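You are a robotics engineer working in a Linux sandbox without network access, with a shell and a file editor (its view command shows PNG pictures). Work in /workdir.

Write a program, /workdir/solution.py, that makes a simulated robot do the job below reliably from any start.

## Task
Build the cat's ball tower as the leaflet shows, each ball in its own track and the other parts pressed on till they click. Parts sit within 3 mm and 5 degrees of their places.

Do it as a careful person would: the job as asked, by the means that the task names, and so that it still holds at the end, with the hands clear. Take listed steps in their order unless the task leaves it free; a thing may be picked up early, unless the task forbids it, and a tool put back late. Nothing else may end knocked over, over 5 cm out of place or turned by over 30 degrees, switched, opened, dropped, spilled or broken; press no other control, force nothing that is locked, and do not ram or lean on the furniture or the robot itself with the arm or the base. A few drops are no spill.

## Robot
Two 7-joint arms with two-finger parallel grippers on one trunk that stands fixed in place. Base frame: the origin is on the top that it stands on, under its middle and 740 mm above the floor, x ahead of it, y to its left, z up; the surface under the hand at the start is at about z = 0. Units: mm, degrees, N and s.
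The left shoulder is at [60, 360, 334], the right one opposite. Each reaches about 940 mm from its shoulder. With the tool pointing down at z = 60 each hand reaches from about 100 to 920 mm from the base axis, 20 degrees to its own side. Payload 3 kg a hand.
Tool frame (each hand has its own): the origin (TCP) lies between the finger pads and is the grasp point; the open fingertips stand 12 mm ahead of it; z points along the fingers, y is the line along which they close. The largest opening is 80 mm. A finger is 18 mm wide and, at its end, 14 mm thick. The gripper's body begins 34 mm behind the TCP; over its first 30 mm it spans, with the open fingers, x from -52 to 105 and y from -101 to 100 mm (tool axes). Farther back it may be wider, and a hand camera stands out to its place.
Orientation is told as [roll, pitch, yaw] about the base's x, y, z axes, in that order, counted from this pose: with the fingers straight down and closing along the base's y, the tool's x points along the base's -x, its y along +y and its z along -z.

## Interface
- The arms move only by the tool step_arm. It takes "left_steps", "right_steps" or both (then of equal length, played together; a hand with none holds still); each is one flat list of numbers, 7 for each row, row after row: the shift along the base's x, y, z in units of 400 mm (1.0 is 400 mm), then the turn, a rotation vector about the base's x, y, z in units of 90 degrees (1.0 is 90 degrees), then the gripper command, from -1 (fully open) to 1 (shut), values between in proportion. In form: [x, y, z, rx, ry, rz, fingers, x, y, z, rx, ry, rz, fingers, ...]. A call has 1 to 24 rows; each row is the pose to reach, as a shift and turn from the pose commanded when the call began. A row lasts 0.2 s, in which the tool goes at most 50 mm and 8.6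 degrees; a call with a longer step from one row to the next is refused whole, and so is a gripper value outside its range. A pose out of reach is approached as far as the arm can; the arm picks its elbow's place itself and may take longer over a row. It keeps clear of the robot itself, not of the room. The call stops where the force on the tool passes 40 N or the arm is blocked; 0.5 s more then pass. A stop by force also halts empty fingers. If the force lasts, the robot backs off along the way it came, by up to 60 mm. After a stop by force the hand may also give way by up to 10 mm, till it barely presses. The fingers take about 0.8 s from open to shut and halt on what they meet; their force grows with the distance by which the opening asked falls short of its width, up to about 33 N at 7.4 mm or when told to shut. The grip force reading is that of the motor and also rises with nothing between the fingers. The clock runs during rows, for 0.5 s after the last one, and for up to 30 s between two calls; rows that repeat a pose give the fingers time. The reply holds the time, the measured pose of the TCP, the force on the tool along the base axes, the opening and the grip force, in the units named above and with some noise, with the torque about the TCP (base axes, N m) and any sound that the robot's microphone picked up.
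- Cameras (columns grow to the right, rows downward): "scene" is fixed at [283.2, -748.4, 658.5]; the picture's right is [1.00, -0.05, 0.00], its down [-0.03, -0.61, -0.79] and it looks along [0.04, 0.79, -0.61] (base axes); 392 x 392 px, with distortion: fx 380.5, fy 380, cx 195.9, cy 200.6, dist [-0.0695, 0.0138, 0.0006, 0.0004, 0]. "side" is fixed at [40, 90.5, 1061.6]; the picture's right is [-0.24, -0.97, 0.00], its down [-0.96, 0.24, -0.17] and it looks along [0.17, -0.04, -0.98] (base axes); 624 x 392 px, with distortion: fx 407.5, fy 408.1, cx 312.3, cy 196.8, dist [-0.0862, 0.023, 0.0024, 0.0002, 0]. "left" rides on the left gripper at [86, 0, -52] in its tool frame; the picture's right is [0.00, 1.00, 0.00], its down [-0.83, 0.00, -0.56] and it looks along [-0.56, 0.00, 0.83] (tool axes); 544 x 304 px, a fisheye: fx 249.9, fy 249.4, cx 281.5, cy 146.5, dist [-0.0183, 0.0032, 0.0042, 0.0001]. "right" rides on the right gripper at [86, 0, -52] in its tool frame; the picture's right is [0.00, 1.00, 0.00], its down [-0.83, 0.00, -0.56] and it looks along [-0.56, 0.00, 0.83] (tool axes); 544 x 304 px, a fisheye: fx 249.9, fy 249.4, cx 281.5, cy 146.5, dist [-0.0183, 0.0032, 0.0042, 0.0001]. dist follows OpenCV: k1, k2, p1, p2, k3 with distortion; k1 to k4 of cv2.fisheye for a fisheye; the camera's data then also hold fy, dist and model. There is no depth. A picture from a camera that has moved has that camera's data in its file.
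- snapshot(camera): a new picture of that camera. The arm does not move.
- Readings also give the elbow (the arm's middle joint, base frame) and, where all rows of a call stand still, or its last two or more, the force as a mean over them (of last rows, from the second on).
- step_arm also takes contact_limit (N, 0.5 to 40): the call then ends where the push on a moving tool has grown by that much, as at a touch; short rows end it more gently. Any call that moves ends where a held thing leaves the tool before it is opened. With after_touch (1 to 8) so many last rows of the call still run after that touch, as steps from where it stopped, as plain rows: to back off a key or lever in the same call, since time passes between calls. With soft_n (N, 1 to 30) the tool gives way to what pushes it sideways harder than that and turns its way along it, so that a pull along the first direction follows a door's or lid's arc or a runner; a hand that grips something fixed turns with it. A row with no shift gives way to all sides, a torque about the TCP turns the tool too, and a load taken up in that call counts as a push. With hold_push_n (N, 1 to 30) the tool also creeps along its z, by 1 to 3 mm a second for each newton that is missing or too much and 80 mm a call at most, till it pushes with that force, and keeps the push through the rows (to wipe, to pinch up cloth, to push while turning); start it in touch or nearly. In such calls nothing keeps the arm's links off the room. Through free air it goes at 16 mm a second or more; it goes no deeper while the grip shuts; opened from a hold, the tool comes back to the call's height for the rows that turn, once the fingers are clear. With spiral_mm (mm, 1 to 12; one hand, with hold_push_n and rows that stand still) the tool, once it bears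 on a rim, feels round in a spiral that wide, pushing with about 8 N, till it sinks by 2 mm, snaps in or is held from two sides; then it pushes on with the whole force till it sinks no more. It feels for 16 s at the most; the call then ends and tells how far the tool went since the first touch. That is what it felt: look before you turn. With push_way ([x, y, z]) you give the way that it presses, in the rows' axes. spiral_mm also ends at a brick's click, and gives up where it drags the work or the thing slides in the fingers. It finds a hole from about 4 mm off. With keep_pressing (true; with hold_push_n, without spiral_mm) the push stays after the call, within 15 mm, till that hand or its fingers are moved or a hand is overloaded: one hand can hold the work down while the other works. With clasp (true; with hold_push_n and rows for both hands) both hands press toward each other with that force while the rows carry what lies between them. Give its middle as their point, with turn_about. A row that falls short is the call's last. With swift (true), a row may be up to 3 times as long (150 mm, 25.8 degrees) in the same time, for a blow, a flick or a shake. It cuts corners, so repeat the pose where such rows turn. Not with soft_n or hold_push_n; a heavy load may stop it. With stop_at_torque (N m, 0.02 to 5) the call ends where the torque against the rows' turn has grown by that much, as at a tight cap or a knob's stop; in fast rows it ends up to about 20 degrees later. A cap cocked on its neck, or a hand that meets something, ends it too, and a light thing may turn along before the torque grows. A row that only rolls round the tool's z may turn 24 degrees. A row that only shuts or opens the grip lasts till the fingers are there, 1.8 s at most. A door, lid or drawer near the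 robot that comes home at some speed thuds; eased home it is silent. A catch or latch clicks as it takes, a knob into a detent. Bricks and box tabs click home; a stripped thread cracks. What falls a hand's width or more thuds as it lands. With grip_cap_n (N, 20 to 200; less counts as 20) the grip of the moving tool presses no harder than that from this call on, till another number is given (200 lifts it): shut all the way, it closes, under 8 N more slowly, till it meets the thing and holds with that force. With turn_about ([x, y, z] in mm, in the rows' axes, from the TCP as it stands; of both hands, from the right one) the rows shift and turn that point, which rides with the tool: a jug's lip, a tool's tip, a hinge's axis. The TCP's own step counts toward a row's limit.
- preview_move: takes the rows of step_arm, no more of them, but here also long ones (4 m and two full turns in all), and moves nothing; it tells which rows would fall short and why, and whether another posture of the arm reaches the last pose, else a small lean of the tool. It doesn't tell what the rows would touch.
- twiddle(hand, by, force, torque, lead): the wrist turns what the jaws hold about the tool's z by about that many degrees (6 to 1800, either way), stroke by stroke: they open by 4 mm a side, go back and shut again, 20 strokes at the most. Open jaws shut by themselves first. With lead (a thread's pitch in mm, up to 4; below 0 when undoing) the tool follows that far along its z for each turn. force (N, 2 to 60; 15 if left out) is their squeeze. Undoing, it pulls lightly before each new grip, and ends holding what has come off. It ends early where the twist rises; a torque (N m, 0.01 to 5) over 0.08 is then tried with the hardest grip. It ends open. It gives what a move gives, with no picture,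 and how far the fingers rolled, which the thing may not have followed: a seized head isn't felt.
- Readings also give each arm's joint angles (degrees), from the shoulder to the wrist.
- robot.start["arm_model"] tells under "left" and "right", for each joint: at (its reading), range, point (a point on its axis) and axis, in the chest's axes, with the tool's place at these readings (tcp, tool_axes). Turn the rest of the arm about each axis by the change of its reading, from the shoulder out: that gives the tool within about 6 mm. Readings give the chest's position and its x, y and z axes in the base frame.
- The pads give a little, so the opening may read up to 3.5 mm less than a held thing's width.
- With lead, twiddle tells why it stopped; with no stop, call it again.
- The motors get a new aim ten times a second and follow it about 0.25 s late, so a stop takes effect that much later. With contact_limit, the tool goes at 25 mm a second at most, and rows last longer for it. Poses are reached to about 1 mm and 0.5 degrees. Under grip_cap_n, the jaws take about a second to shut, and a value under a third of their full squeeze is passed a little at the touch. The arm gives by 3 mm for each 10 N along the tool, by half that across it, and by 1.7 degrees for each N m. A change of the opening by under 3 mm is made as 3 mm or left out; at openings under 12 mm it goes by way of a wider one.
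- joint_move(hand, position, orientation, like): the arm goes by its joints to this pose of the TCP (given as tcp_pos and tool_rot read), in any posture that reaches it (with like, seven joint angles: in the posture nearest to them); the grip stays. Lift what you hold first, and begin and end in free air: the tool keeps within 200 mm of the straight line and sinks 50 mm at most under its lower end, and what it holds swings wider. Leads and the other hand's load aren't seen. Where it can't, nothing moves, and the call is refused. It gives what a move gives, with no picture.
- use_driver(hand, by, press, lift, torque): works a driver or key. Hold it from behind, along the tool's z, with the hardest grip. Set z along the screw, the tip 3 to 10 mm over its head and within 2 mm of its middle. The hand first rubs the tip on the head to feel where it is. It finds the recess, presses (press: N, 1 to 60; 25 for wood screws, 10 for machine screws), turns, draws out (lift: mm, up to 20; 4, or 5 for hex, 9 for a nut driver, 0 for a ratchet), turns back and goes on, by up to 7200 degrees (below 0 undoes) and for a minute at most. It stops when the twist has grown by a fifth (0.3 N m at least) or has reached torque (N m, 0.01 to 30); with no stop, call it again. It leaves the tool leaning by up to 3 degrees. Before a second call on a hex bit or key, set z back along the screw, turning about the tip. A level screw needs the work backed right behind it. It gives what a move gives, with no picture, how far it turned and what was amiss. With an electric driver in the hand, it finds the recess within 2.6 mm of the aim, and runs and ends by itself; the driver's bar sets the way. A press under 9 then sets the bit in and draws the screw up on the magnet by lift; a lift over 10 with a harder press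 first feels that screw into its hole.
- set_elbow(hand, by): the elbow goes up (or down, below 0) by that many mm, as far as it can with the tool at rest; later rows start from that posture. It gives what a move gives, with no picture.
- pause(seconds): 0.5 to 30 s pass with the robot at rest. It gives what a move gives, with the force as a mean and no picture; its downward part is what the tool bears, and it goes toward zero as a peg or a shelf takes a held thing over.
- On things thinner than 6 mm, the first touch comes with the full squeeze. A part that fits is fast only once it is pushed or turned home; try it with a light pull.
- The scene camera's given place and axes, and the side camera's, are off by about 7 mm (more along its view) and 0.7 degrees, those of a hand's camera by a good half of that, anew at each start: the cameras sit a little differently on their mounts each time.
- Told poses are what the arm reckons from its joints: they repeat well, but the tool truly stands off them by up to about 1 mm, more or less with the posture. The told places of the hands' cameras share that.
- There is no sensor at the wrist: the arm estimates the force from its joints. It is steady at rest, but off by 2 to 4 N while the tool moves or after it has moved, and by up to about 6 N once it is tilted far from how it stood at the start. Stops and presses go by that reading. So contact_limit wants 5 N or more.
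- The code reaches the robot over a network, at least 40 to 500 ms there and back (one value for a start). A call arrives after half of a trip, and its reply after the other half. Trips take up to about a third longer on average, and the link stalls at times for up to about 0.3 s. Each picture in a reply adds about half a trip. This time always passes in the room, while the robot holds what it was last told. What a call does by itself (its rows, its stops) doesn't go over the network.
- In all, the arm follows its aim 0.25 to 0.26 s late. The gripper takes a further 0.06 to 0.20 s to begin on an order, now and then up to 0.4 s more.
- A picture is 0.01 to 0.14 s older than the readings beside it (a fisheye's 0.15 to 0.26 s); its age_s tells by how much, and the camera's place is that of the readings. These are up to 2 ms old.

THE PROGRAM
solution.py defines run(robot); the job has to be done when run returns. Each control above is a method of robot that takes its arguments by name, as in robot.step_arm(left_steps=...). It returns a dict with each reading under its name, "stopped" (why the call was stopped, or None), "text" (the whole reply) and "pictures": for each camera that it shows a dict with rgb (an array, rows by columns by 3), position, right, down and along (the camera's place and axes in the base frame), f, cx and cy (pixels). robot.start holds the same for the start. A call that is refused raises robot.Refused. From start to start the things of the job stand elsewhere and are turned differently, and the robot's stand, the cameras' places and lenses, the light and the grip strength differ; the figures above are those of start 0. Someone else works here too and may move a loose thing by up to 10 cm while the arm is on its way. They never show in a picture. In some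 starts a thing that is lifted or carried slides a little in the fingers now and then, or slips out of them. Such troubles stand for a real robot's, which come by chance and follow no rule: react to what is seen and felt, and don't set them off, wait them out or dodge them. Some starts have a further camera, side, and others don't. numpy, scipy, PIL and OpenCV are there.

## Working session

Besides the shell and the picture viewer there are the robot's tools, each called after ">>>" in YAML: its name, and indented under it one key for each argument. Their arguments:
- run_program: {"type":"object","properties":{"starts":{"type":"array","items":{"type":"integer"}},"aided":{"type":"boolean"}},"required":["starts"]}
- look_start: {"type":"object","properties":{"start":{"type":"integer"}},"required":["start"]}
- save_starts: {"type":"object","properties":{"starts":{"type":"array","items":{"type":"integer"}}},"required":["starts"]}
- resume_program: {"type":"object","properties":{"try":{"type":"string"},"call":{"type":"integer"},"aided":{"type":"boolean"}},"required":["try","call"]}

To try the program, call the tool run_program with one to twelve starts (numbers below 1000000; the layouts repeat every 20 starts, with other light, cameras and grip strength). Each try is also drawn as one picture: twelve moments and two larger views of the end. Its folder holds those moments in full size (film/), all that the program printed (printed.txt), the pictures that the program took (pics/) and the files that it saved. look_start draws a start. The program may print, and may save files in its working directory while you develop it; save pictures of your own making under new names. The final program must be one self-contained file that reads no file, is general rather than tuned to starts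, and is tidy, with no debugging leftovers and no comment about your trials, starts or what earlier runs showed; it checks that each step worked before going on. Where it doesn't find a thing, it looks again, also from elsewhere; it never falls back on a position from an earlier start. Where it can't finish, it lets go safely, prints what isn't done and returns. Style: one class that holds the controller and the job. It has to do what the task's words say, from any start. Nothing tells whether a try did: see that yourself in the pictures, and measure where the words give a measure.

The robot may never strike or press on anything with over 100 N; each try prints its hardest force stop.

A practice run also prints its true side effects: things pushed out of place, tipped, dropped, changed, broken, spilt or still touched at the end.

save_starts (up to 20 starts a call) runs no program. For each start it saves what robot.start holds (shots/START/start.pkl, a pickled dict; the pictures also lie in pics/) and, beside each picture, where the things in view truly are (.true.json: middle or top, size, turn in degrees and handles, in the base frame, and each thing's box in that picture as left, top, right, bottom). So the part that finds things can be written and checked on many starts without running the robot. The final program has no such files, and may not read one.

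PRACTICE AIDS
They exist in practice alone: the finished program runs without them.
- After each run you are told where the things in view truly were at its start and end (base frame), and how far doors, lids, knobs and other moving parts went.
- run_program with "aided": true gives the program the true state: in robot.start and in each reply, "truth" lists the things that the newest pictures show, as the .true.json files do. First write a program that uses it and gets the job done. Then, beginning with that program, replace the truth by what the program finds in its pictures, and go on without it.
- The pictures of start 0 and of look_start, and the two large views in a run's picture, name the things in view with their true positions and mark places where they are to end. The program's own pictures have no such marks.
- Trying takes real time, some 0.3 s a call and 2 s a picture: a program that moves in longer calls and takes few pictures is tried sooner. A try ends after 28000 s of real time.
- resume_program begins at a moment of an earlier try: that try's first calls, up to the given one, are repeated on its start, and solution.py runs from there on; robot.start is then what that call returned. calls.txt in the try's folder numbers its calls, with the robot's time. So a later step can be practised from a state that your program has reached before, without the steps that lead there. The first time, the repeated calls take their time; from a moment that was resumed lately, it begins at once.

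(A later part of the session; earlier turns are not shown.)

>>> run_program:
  starts: [40,41,42,43,44,45,46,47,48,49]

```text
start 40: the program ran to its end; ended at 497 s after 253 calls; force stops 0; side effects: none; picture: runs/046_start40/film.png
truly, at the start (base frame, mm): cat tower base middle [239.0, 24.0, 34.0], turned 101.0 degrees; track ball middle [193.0, 322.0, 22.0], turned -90.0 degrees; track ball middle [193.0, 247.0, 22.0], turned -90.0 degrees; track ball middle [193.0, 397.0, 22.0], turned -90.0 degrees; middle ball track middle [348.0, 332.0, 32.0], turned -90.0 degrees; upper ball track middle [377.0, -297.0, 32.0], turned -88.0 degrees; tower roof middle [226.0, -213.0, 22.0], turned -88.0 degrees; spring stalk middle [215.0, -347.0, 58.0], turned -88.0 degrees; felt pompom middle [409.0, -52.0, 17.0], turned 160.0 degrees; cat tower leaflet middle [586.0, 60.0, 133.0], turned -91.0 degrees; blue t-shirt middle [299.0, 555.0, 39.0], its own corners (two of the hem, then the upper outer ends) [[303.0, 478.0, 7.0], [272.0, 561.0, 2.0], [399.0, 575.0, 1.0], [227.0, 499.0, 3.0]], the middle of its top edge [374.0, 616.0, 7.0], 15% lying open; first cat tower tray middle [298.0, 312.0, 6.0], turned -90.0 degrees
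truly, at the end (base frame, mm): cat tower base middle [239.0, 25.0, 34.0], turned 101.0 degrees; track ball middle [183.0, 80.0, 33.0], turned -100.0 degrees; track ball middle [183.0, 58.0, 77.0], turned -120.0 degrees; track ball middle [193.0, 52.0, 121.0], turned -120.0 degrees; middle ball track middle [239.0, 25.0, 84.0], turned -120.0 degrees; upper ball track middle [239.0, 25.0, 128.0], turned -58.0 degrees; tower roof middle [239.0, 25.0, 162.0], turned -74.0 degrees; spring stalk middle [239.0, 25.0, 220.0], turned -58.0 degrees; felt pompom middle [239.0, 25.0, 277.0], turned 174.0 degrees; blue t-shirt middle [299.0, 555.0, 39.0], its own corners (two of the hem, then the upper outer ends) [[303.0, 478.0, 7.0], [272.0, 561.0, 2.0], [399.0, 575.0, 1.0], [227.0, 499.0, 3.0]], the middle of its top edge [374.0, 616.0, 7.0], 15% lying open; first cat tower tray middle [298.0, 312.0, 6.0], turned -90.0 degrees; second cat tower tray middle [308.0, -259.0, 9.0], turned -88.0 degrees
The tower is built.

start 41: the program ran to its end; ended at 401 s after 252 calls; force stops 0; side effects: none; picture: runs/046_start41/film.png
truly, at the start (base frame, mm): cat tower base middle [365.0, -33.0, 34.0], turned -87.0 degrees; track ball middle [294.0, 268.0, 22.0], turned -95.0 degrees; track ball middle [288.0, 193.0, 22.0], turned -95.0 degrees; track ball middle [301.0, 343.0, 22.0], turned -95.0 degrees; middle ball track middle [450.0, 265.0, 32.0], turned -95.0 degrees; upper ball track middle [470.0, -380.0, 32.0], turned -88.0 degrees; tower roof middle [318.0, -299.0, 22.0], turned -88.0 degrees; spring stalk middle [309.0, -432.0, 58.0], turned -88.0 degrees; felt pompom middle [530.0, -114.0, 17.0], turned 11.0 degrees; cat tower leaflet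 middle [686.0, -29.0, 133.0], turned -91.0 degrees; first cat tower tray middle [398.0, 249.0, 6.0], turned -95.0 degrees; second cat tower tray middle [400.0, -343.0, 9.0], turned -88.0 degrees; blue t-shirt middle [399.0, 506.0, 39.0], its own corners (two of the hem, then the upper outer ends) [[403.0, 428.0, 7.0], [372.0, 511.0, 2.0], [498.0, 525.0, 1.0], [327.0, 449.0, 3.0]], the middle of its top edge [474.0, 566.0, 7.0], 15% lying open
truly, at the end (base frame, mm): cat tower base middle [365.0, -32.0, 34.0], turned -87.0 degrees; track ball middle [297.0, 8.0, 33.0], turned -81.0 degrees; track ball middle [308.0, 0.0, 77.0], turned -110.0 degrees; track ball middle [318.0, -5.0, 121.0], turned -84.0 degrees; middle ball track middle [365.0, -32.0, 84.0], turned -125.0 degrees; upper ball track middle [365.0, -32.0, 128.0], turned -57.0 degrees; tower roof middle [365.0, -32.0, 162.0], turned -73.0 degrees; spring stalk middle [365.0, -32.0, 220.0], turned -43.0 degrees; felt pompom middle [365.0, -32.0, 277.0], turned 25.0 degrees; blue t-shirt middle [399.0, 506.0, 39.0], its own corners (two of the hem, then the upper outer ends) [[403.0, 428.0, 7.0], [372.0, 511.0, 2.0], [498.0, 525.0, 1.0], [327.0, 449.0, 3.0]], the middle of its top edge [474.0, 566.0, 7.0], 15% lying open; second cat tower tray middle [400.0, -343.0, 9.0], turned -88.0 degrees; first cat tower tray middle [398.0, 249.0, 6.0], turned -95.0 degrees
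The tower is built.

start 42: the program ran to its end; ended at 397 s after 249 calls; force stops 0; side effects: none; picture: runs/046_start42/film.png
truly, at the start (base frame, mm): cat tower base middle [392.0, -75.0, 34.0], turned -172.0 degrees; track ball middle [287.0, 232.0, 22.0], turned -91.0 degrees; track ball middle [286.0, 157.0, 22.0], turned -91.0 degrees; track ball middle [288.0, 307.0, 22.0], turned -91.0 degrees; middle ball track middle [442.0, 239.0, 32.0], turned -91.0 degrees; upper ball track middle [466.0, -405.0, 32.0], turned -86.0 degrees; tower roof middle [312.0, -328.0, 22.0], turned -86.0 degrees; spring stalk middle [307.0, -461.0, 58.0], turned -86.0 degrees; felt pompom middle [518.0, -271.0, 21.0], turned 34.0 degrees; cat tower leaflet middle [688.0, -83.0, 133.0], turned -91.0 degrees; second cat tower tray middle [395.0, -370.0, 9.0], turned -86.0 degrees; first cat tower tray middle [392.0, 220.0, 6.0], turned -91.0 degrees
truly, at the end (base frame, mm): cat tower base middle [391.0, -75.0, 34.0], turned -172.0 degrees; track ball middle [324.0, -36.0, 33.0], turned -91.0 degrees; track ball middle [336.0, -43.0, 77.0], turned -106.0 degrees; track ball middle [346.0, -48.0, 121.0], turned -145.0 degrees; middle ball track middle [391.0, -75.0, 84.0], turned -107.0 degrees; upper ball track middle [391.0, -75.0, 128.0], turned -71.0 degrees; tower roof middle [391.0, -75.0, 162.0], turned -62.0 degrees; spring stalk middle [391.0, -75.0, 220.0], turned -56.0 degrees; felt pompom middle [391.0, -75.0, 277.0], turned 49.0 degrees; blue t-shirt middle [399.0, 455.0, 39.0], its own corners (two of the hem, then the upper outer ends) [[403.0, 378.0, 7.0], [372.0, 461.0, 2.0], [499.0, 475.0, 1.0], [327.0, 399.0, 3.0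]], the middle of its top edge [474.0, 516.0, 7.0], 15% lying open; second cat tower tray middle [395.0, -370.0, 9.0], turned -86.0 degrees; first cat tower tray middle [392.0, 220.0, 6.0], turned -91.0 degrees
The tower is built.

start 43: the program ran to its end; ended at 436 s after 270 calls; force stops 0; side effects: none; picture: runs/046_start43/film.png
truly, at the start (base frame, mm): cat tower base middle [353.0, -83.0, 34.0], turned 91.0 degrees; track ball middle [235.0, 211.0, 22.0], turned -85.0 degrees; track ball middle [242.0, 136.0, 22.0], turned -85.0 degrees; track ball middle [229.0, 286.0, 22.0], turned -85.0 degrees; middle ball track middle [389.0, 234.0, 32.0], turned -85.0 degrees; upper ball track middle [422.0, -445.0, 32.0], turned -84.0 degrees; tower roof middle [265.0, -373.0, 22.0], turned -84.0 degrees; spring stalk middle [264.0, -507.0, 58.0], turned -84.0 degrees; felt pompom middle [479.0, -304.0, 21.0], turned -104.0 degrees; cat tower leaflet middle [638.0, -49.0, 133.0], turned -90.0 degrees; second cat tower tray middle [350.0, -413.0, 9.0], turned -84.0 degrees
truly, at the end (base frame, mm): cat tower base middle [353.0, -82.0, 34.0], turned 91.0 degrees; track ball middle [286.0, -43.0, 33.0], turned -86.0 degrees; track ball middle [297.0, -49.0, 77.0], turned -85.0 degrees; track ball middle [307.0, -56.0, 121.0], turned -77.0 degrees; middle ball track middle [353.0, -82.0, 84.0], turned -100.0 degrees; upper ball track middle [353.0, -82.0, 128.0], turned -69.0 degrees; tower roof middle [353.0, -82.0, 162.0], turned -69.0 degrees; spring stalk middle [353.0, -82.0, 220.0], turned -52.0 degrees; felt pompom middle [353.0, -82.0, 277.0], turned -161.0 degrees; blue t-shirt middle [349.0, 456.0, 39.0], its own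 corners (two of the hem, then the upper outer ends) [[353.0, 378.0, 7.0], [322.0, 461.0, 2.0], [448.0, 475.0, 1.0], [277.0, 399.0, 3.0]], the middle of its top edge [424.0, 516.0, 7.0], 15% lying open; second cat tower tray middle [349.0, -406.0, 9.0], turned -84.0 degrees; first cat tower tray middle [341.0, 211.0, 6.0], turned -85.0 degrees
The tower is built.

start 44: the program ran to its end; ended at 445 s after 275 calls; force stops 0; side effects: none; picture: runs/046_start44/film.png
truly, at the start (base frame, mm): cat tower base middle [273.0, 0.0, 34.0], turned 163.0 degrees; track ball middle [198.0, 308.0, 22.0], turned -92.0 degrees; track ball middle [196.0, 233.0, 22.0], turned -92.0 degrees; track ball middle [200.0, 383.0, 22.0], turned -92.0 degrees; middle ball track middle [353.0, 313.0, 32.0], turned -92.0 degrees; upper ball track middle [363.0, -352.0, 32.0], turned -92.0 degrees; tower roof middle [218.0, -260.0, 22.0], turned -92.0 degrees; spring stalk middle [198.0, -392.0, 58.0], turned -92.0 degrees; felt pompom middle [452.0, 45.0, 17.0], turned -175.0 degrees; cat tower leaflet middle [592.0, 21.0, 133.0], turned -90.0 degrees; first cat tower tray middle [303.0, 295.0, 6.0], turned -92.0 degrees; blue t-shirt middle [299.0, 556.0, 39.0], its own corners (two of the hem, then the upper outer ends) [[303.0, 478.0, 7.0], [272.0, 561.0, 2.0], [398.0, 575.0, 1.0], [227.0, 499.0, 3.0]], the middle of its top edge [374.0, 616.0, 7.0], 15% lying open
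truly, at the end (base frame, mm): cat tower base middle [272.0, 0.0, 34.0], turned 164.0 degrees; track ball middle [206.0, 39.0, 33.0], turned -79.0 degrees; track ball middle [213.0, 32.0, 77.0], turned -120.0 degrees; track ball middle [227.0, 26.0, 121.0], turned -144.0 degrees; middle ball track middle [272.0, 0.0, 84.0], turned -122.0 degrees; upper ball track middle [272.0, 0.0, 128.0], turned -62.0 degrees; tower roof middle [272.0, 0.0, 162.0], turned -77.0 degrees; spring stalk middle [272.0, 0.0, 220.0], turned -62.0 degrees; felt pompom middle [272.0, 0.0, 277.0], turned 171.0 degrees; blue t-shirt middle [299.0, 556.0, 39.0], its own corners (two of the hem, then the upper outer ends) [[303.0, 478.0, 7.0], [272.0, 561.0, 2.0], [398.0, 575.0, 1.0], [227.0, 499.0, 3.0]], the middle of its top edge [374.0, 616.0, 7.0], 15% lying open; second cat tower tray middle [296.0, -310.0, 9.0], turned -92.0 degrees; first cat tower tray middle [303.0, 295.0, 6.0], turned -92.0 degrees
The tower is built.

start 45: the program ran to its end; ended at 381 s after 246 calls; force stops 0; side effects: none; picture: runs/046_start45/film.png
truly, at the start (base frame, mm): cat tower base middle [272.0, -30.0, 34.0], turned -87.0 degrees; track ball middle [189.0, 262.0, 22.0], turned -91.0 degrees; track ball middle [188.0, 187.0, 22.0], turned -91.0 degrees; track ball middle [190.0, 337.0, 22.0], turned -91.0 degrees; middle ball track middle [344.0, 270.0, 32.0], turned -91.0 degrees; upper ball track middle [368.0, -365.0, 32.0], turned -85.0 degrees; tower roof middle [212.0, -291.0, 22.0], turned -85.0 degrees; spring stalk middle [210.0, -425.0, 58.0], turned -85.0 degrees; felt pompom middle [272.0, -181.0, 17.0], turned 1.0 degrees; cat tower leaflet middle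 [587.0, -8.0, 133.0], turned -89.0 degrees; second cat tower tray middle [296.0, -332.0, 9.0], turned -85.0 degrees
truly, at the end (base frame, mm): cat tower base middle [271.0, -29.0, 34.0], turned -87.0 degrees; track ball middle [203.0, 10.0, 33.0], turned -82.0 degrees; track ball middle [215.0, 3.0, 77.0], turned -94.0 degrees; track ball middle [225.0, -2.0, 121.0], turned -110.0 degrees; middle ball track middle [271.0, -29.0, 84.0], turned -105.0 degrees; upper ball track middle [271.0, -29.0, 128.0], turned -54.0 degrees; tower roof middle [271.0, -29.0, 162.0], turned -71.0 degrees; spring stalk middle [271.0, -29.0, 220.0], turned -40.0 degrees; felt pompom middle [271.0, -29.0, 277.0], turned -54.0 degrees; blue t-shirt middle [299.0, 505.0, 39.0], its own corners (two of the hem, then the upper outer ends) [[303.0, 428.0, 7.0], [272.0, 511.0, 2.0], [399.0, 525.0, 1.0], [227.0, 449.0, 3.0]], the middle of its top edge [374.0, 566.0, 7.0], 15% lying open; second cat tower tray middle [296.0, -332.0, 9.0], turned -85.0 degrees; first cat tower tray middle [294.0, 251.0, 6.0], turned -91.0 degrees
The tower is built.

start 46: the program ran to its end; ended at 424 s after 250 calls; force stops 0; side effects: none; picture: runs/046_start46/film.png
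truly, at the start (base frame, mm): cat tower base middle [268.0, -45.0, 34.0], turned 160.0 degrees; track ball middle [245.0, 278.0, 22.0], turned -95.0 degrees; track ball middle [238.0, 203.0, 22.0], turned -95.0 degrees; track ball middle [252.0, 353.0, 22.0], turned -95.0 degrees; middle ball track middle [400.0, 274.0, 32.0], turned -95.0 degrees; upper ball track middle [418.0, -375.0, 32.0], turned -90.0 degrees; tower roof middle [270.0, -287.0, 22.0], turned -90.0 degrees; spring stalk middle [255.0, -420.0, 58.0], turned -90.0 degrees; felt pompom middle [421.0, -233.0, 21.0], turned -80.0 degrees; cat tower leaflet middle [635.0, -40.0, 133.0], turned -90.0 degrees; second cat tower tray middle [350.0, -335.0, 9.0], turned -90.0 degrees; first cat tower tray middle [349.0, 258.0, 6.0], turned -95.0 degrees
truly, at the end (base frame, mm): cat tower base middle [268.0, -45.0, 34.0], turned 160.0 degrees; track ball middle [201.0, -6.0, 33.0], turned -84.0 degrees; track ball middle [212.0, -12.0, 77.0], turned -111.0 degrees; track ball middle [222.0, -18.0, 121.0], turned -149.0 degrees; middle ball track middle [268.0, -45.0, 84.0], turned -125.0 degrees; upper ball track middle [268.0, -45.0, 128.0], turned -60.0 degrees; tower roof middle [268.0, -45.0, 162.0], turned -75.0 degrees; spring stalk middle [268.0, -45.0, 220.0], turned -45.0 degrees; felt pompom middle [268.0, -45.0, 277.0], turned -125.0 degrees; blue t-shirt middle [349.0, 506.0, 39.0], its own corners (two of the hem, then the upper outer ends) [[353.0, 428.0, 7.0], [322.0, 511.0, 2.0], [448.0, 525.0, 1.0], [277.0, 449.0, 3.0]], the middle of its top edge [424.0, 566.0, 7.0], 15% lying open; second cat tower tray middle [350.0, -335.0, 9.0], turned -90.0 degrees; first cat tower tray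 middle [349.0, 258.0, 6.0], turned -95.0 degrees
The tower is built.

start 47: the program ran to its end; ended at 472 s after 251 calls; force stops 0; side effects: none; picture: runs/046_start47/film.png
truly, at the start (base frame, mm): cat tower base middle [370.0, 10.0, 34.0], turned -90.0 degrees; track ball middle [289.0, 280.0, 22.0], turned -91.0 degrees; track ball middle [287.0, 205.0, 22.0], turned -91.0 degrees; track ball middle [290.0, 355.0, 22.0], turned -91.0 degrees; middle ball track middle [444.0, 287.0, 32.0], turned -91.0 degrees; upper ball track middle [466.0, -361.0, 32.0], turned -92.0 degrees; tower roof middle [320.0, -269.0, 22.0], turned -92.0 degrees; spring stalk middle [301.0, -401.0, 58.0], turned -92.0 degrees; felt pompom middle [463.0, -137.0, 17.0], turned -146.0 degrees; cat tower leaflet middle [684.0, -27.0, 133.0], turned -90.0 degrees; first cat tower tray middle [393.0, 268.0, 6.0], turned -91.0 degrees; second cat tower tray middle [399.0, -319.0, 9.0], turned -92.0 degrees; blue t-shirt middle [399.0, 555.0, 39.0], its own corners (two of the hem, then the upper outer ends) [[403.0, 478.0, 7.0], [372.0, 561.0, 2.0], [499.0, 575.0, 1.0], [327.0, 499.0, 3.0]], the middle of its top edge [474.0, 616.0, 7.0], 15% lying open
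truly, at the end (base frame, mm): cat tower base middle [369.0, 11.0, 34.0], turned -90.0 degrees; track ball middle [302.0, 49.0, 33.0], turned -121.0 degrees; track ball middle [314.0, 43.0, 77.0], turned -106.0 degrees; track ball middle [324.0, 37.0, 121.0], turned -97.0 degrees; middle ball track middle [369.0, 11.0, 84.0], turned -121.0 degrees; upper ball track middle [369.0, 11.0, 128.0], turned -61.0 degrees; tower roof middle [369.0, 11.0, 162.0], turned -77.0 degrees; spring stalk middle [369.0, 11.0, 220.0], turned -63.0 degrees; felt pompom middle [369.0, 11.0, 277.0], turned 155.0 degrees; blue t-shirt middle [399.0, 555.0, 39.0], its own corners (two of the hem, then the upper outer ends) [[403.0, 478.0, 7.0], [372.0, 561.0, 2.0], [499.0, 575.0, 1.0], [327.0, 499.0, 3.0]], the middle of its top edge [474.0, 616.0, 7.0], 15% lying open; second cat tower tray middle [399.0, -319.0, 9.0], turned -92.0 degrees; first cat tower tray middle [393.0, 268.0, 6.0], turned -91.0 degrees
The tower is built.

start 48: the program ran to its end; ended at 394 s after 248 calls; force stops 0; side effects: none; picture: runs/046_start48/film.png
truly, at the start (base frame, mm): cat tower base middle [393.0, 11.0, 34.0], turned 93.0 degrees; track ball middle [292.0, 320.0, 22.0], turned -97.0 degrees; track ball middle [284.0, 245.0, 22.0], turned -97.0 degrees; track ball middle [301.0, 394.0, 22.0], turned -97.0 degrees; middle ball track middle [448.0, 312.0, 32.0], turned -97.0 degrees; upper ball track middle [460.0, -321.0, 32.0], turned -94.0 degrees; tower roof middle [319.0, -222.0, 22.0], turned -94.0 degrees; spring stalk middle [294.0, -354.0, 58.0], turned -94.0 degrees; felt pompom middle [432.0, -200.0, 21.0], turned 43.0 degrees; cat tower leaflet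 middle [686.0, 0.0, 133.0], turned -90.0 degrees; first cat tower tray middle [396.0, 298.0, 6.0], turned -97.0 degrees; second cat tower tray middle [396.0, -276.0, 9.0], turned -94.0 degrees; blue t-shirt middle [399.0, 556.0, 39.0], its own corners (two of the hem, then the upper outer ends) [[403.0, 478.0, 7.0], [372.0, 561.0, 2.0], [498.0, 575.0, 1.0], [327.0, 499.0, 3.0]], the middle of its top edge [474.0, 616.0, 7.0], 15% lying open
truly, at the end (base frame, mm): cat tower base middle [393.0, 11.0, 34.0], turned 93.0 degrees; track ball middle [326.0, 51.0, 33.0], turned -84.0 degrees; track ball middle [337.0, 44.0, 77.0], turned -112.0 degrees; track ball middle [348.0, 38.0, 121.0], turned -89.0 degrees; middle ball track middle [393.0, 11.0, 84.0], turned -127.0 degrees; upper ball track middle [393.0, 11.0, 128.0], turned -64.0 degrees; tower roof middle [393.0, 11.0, 162.0], turned -79.0 degrees; spring stalk middle [393.0, 11.0, 220.0], turned -65.0 degrees; felt pompom middle [393.0, 11.0, 277.0], turned 59.0 degrees; blue t-shirt middle [399.0, 556.0, 39.0], its own corners (two of the hem, then the upper outer ends) [[403.0, 478.0, 7.0], [372.0, 561.0, 2.0], [498.0, 575.0, 1.0], [327.0, 499.0, 3.0]], the middle of its top edge [474.0, 616.0, 7.0], 15% lying open; first cat tower tray middle [395.0, 297.0, 6.0], turned -97.0 degrees; second cat tower tray middle [396.0, -276.0, 9.0], turned -94.0 degrees
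The tower is built.

start 49: the program ran to its end; ended at 416 s after 250 calls; force stops 0; side effects: none; picture: runs/046_start49/film.png
truly, at the start (base frame, mm): cat tower base middle [326.0, 21.0, 34.0], turned 89.0 degrees; track ball middle [289.0, 305.0, 22.0], turned -87.0 degrees; track ball middle [293.0, 230.0, 22.0], turned -87.0 degrees; track ball middle [285.0, 380.0, 22.0], turned -87.0 degrees; middle ball track middle [443.0, 323.0, 32.0], turned -87.0 degrees; upper ball track middle [440.0, -362.0, 32.0], turned -85.0 degrees; tower roof middle [285.0, -286.0, 22.0], turned -85.0 degrees; spring stalk middle [282.0, -420.0, 58.0], turned -85.0 degrees; felt pompom middle [488.0, -87.0, 17.0], turned 102.0 degrees; cat tower leaflet middle [665.0, -86.0, 133.0], turned -87.0 degrees; first cat tower tray middle [395.0, 300.0, 6.0], turned -87.0 degrees; second cat tower tray middle [369.0, -327.0, 9.0], turned -85.0 degrees; blue t-shirt middle [399.0, 555.0, 39.0], its own corners (two of the hem, then the upper outer ends) [[403.0, 478.0, 7.0], [372.0, 561.0, 2.0], [499.0, 575.0, 1.0], [327.0, 499.0, 3.0]], the middle of its top edge [474.0, 616.0, 7.0], 15% lying open
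truly, at the end (base frame, mm): cat tower base middle [326.0, 21.0, 34.0], turned 89.0 degrees; track ball middle [259.0, 60.0, 33.0], turned -89.0 degrees; track ball middle [270.0, 53.0, 77.0], turned -102.0 degrees; track ball middle [281.0, 48.0, 121.0], turned -159.0 degrees; middle ball track middle [326.0, 21.0, 84.0], turned -117.0 degrees; upper ball track middle [326.0, 21.0, 128.0], turned -56.0 degrees; tower roof middle [326.0, 21.0, 162.0], turned -70.0 degrees; spring stalk middle [326.0, 21.0, 220.0], turned -41.0 degrees; felt pompom middle [326.0, 21.0, 277.0], turned 119.0 degrees; blue t-shirt middle [399.0, 555.0, 39.0], its own corners (two of the hem, then the upper outer ends) [[403.0, 478.0, 7.0], [372.0, 561.0, 2.0], [499.0, 575.0, 1.0], [327.0, 499.0, 3.0]], the middle of its top edge [474.0, 616.0, 7.0], 15% lying open; second cat tower tray middle [369.0, -327.0, 9.0], turned -85.0 degrees; first cat tower tray middle [395.0, 301.0, 6.0], turned -87.0 degrees
The tower is built.
```

```bash
cd /workdir && cmp solution.py final_v2.py && echo same && wc -l solution.py && ls runs | tail -12 && ls runs/046_start43
```

```text
same
1302 solution.py
045_start146
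045_start149
046_start40
046_start41
046_start42
046_start43
046_start44
046_start45
046_start46
046_start47
046_start48
046_start49
calls.txt
film
film.png
pics
printed.txt
solution.py
```

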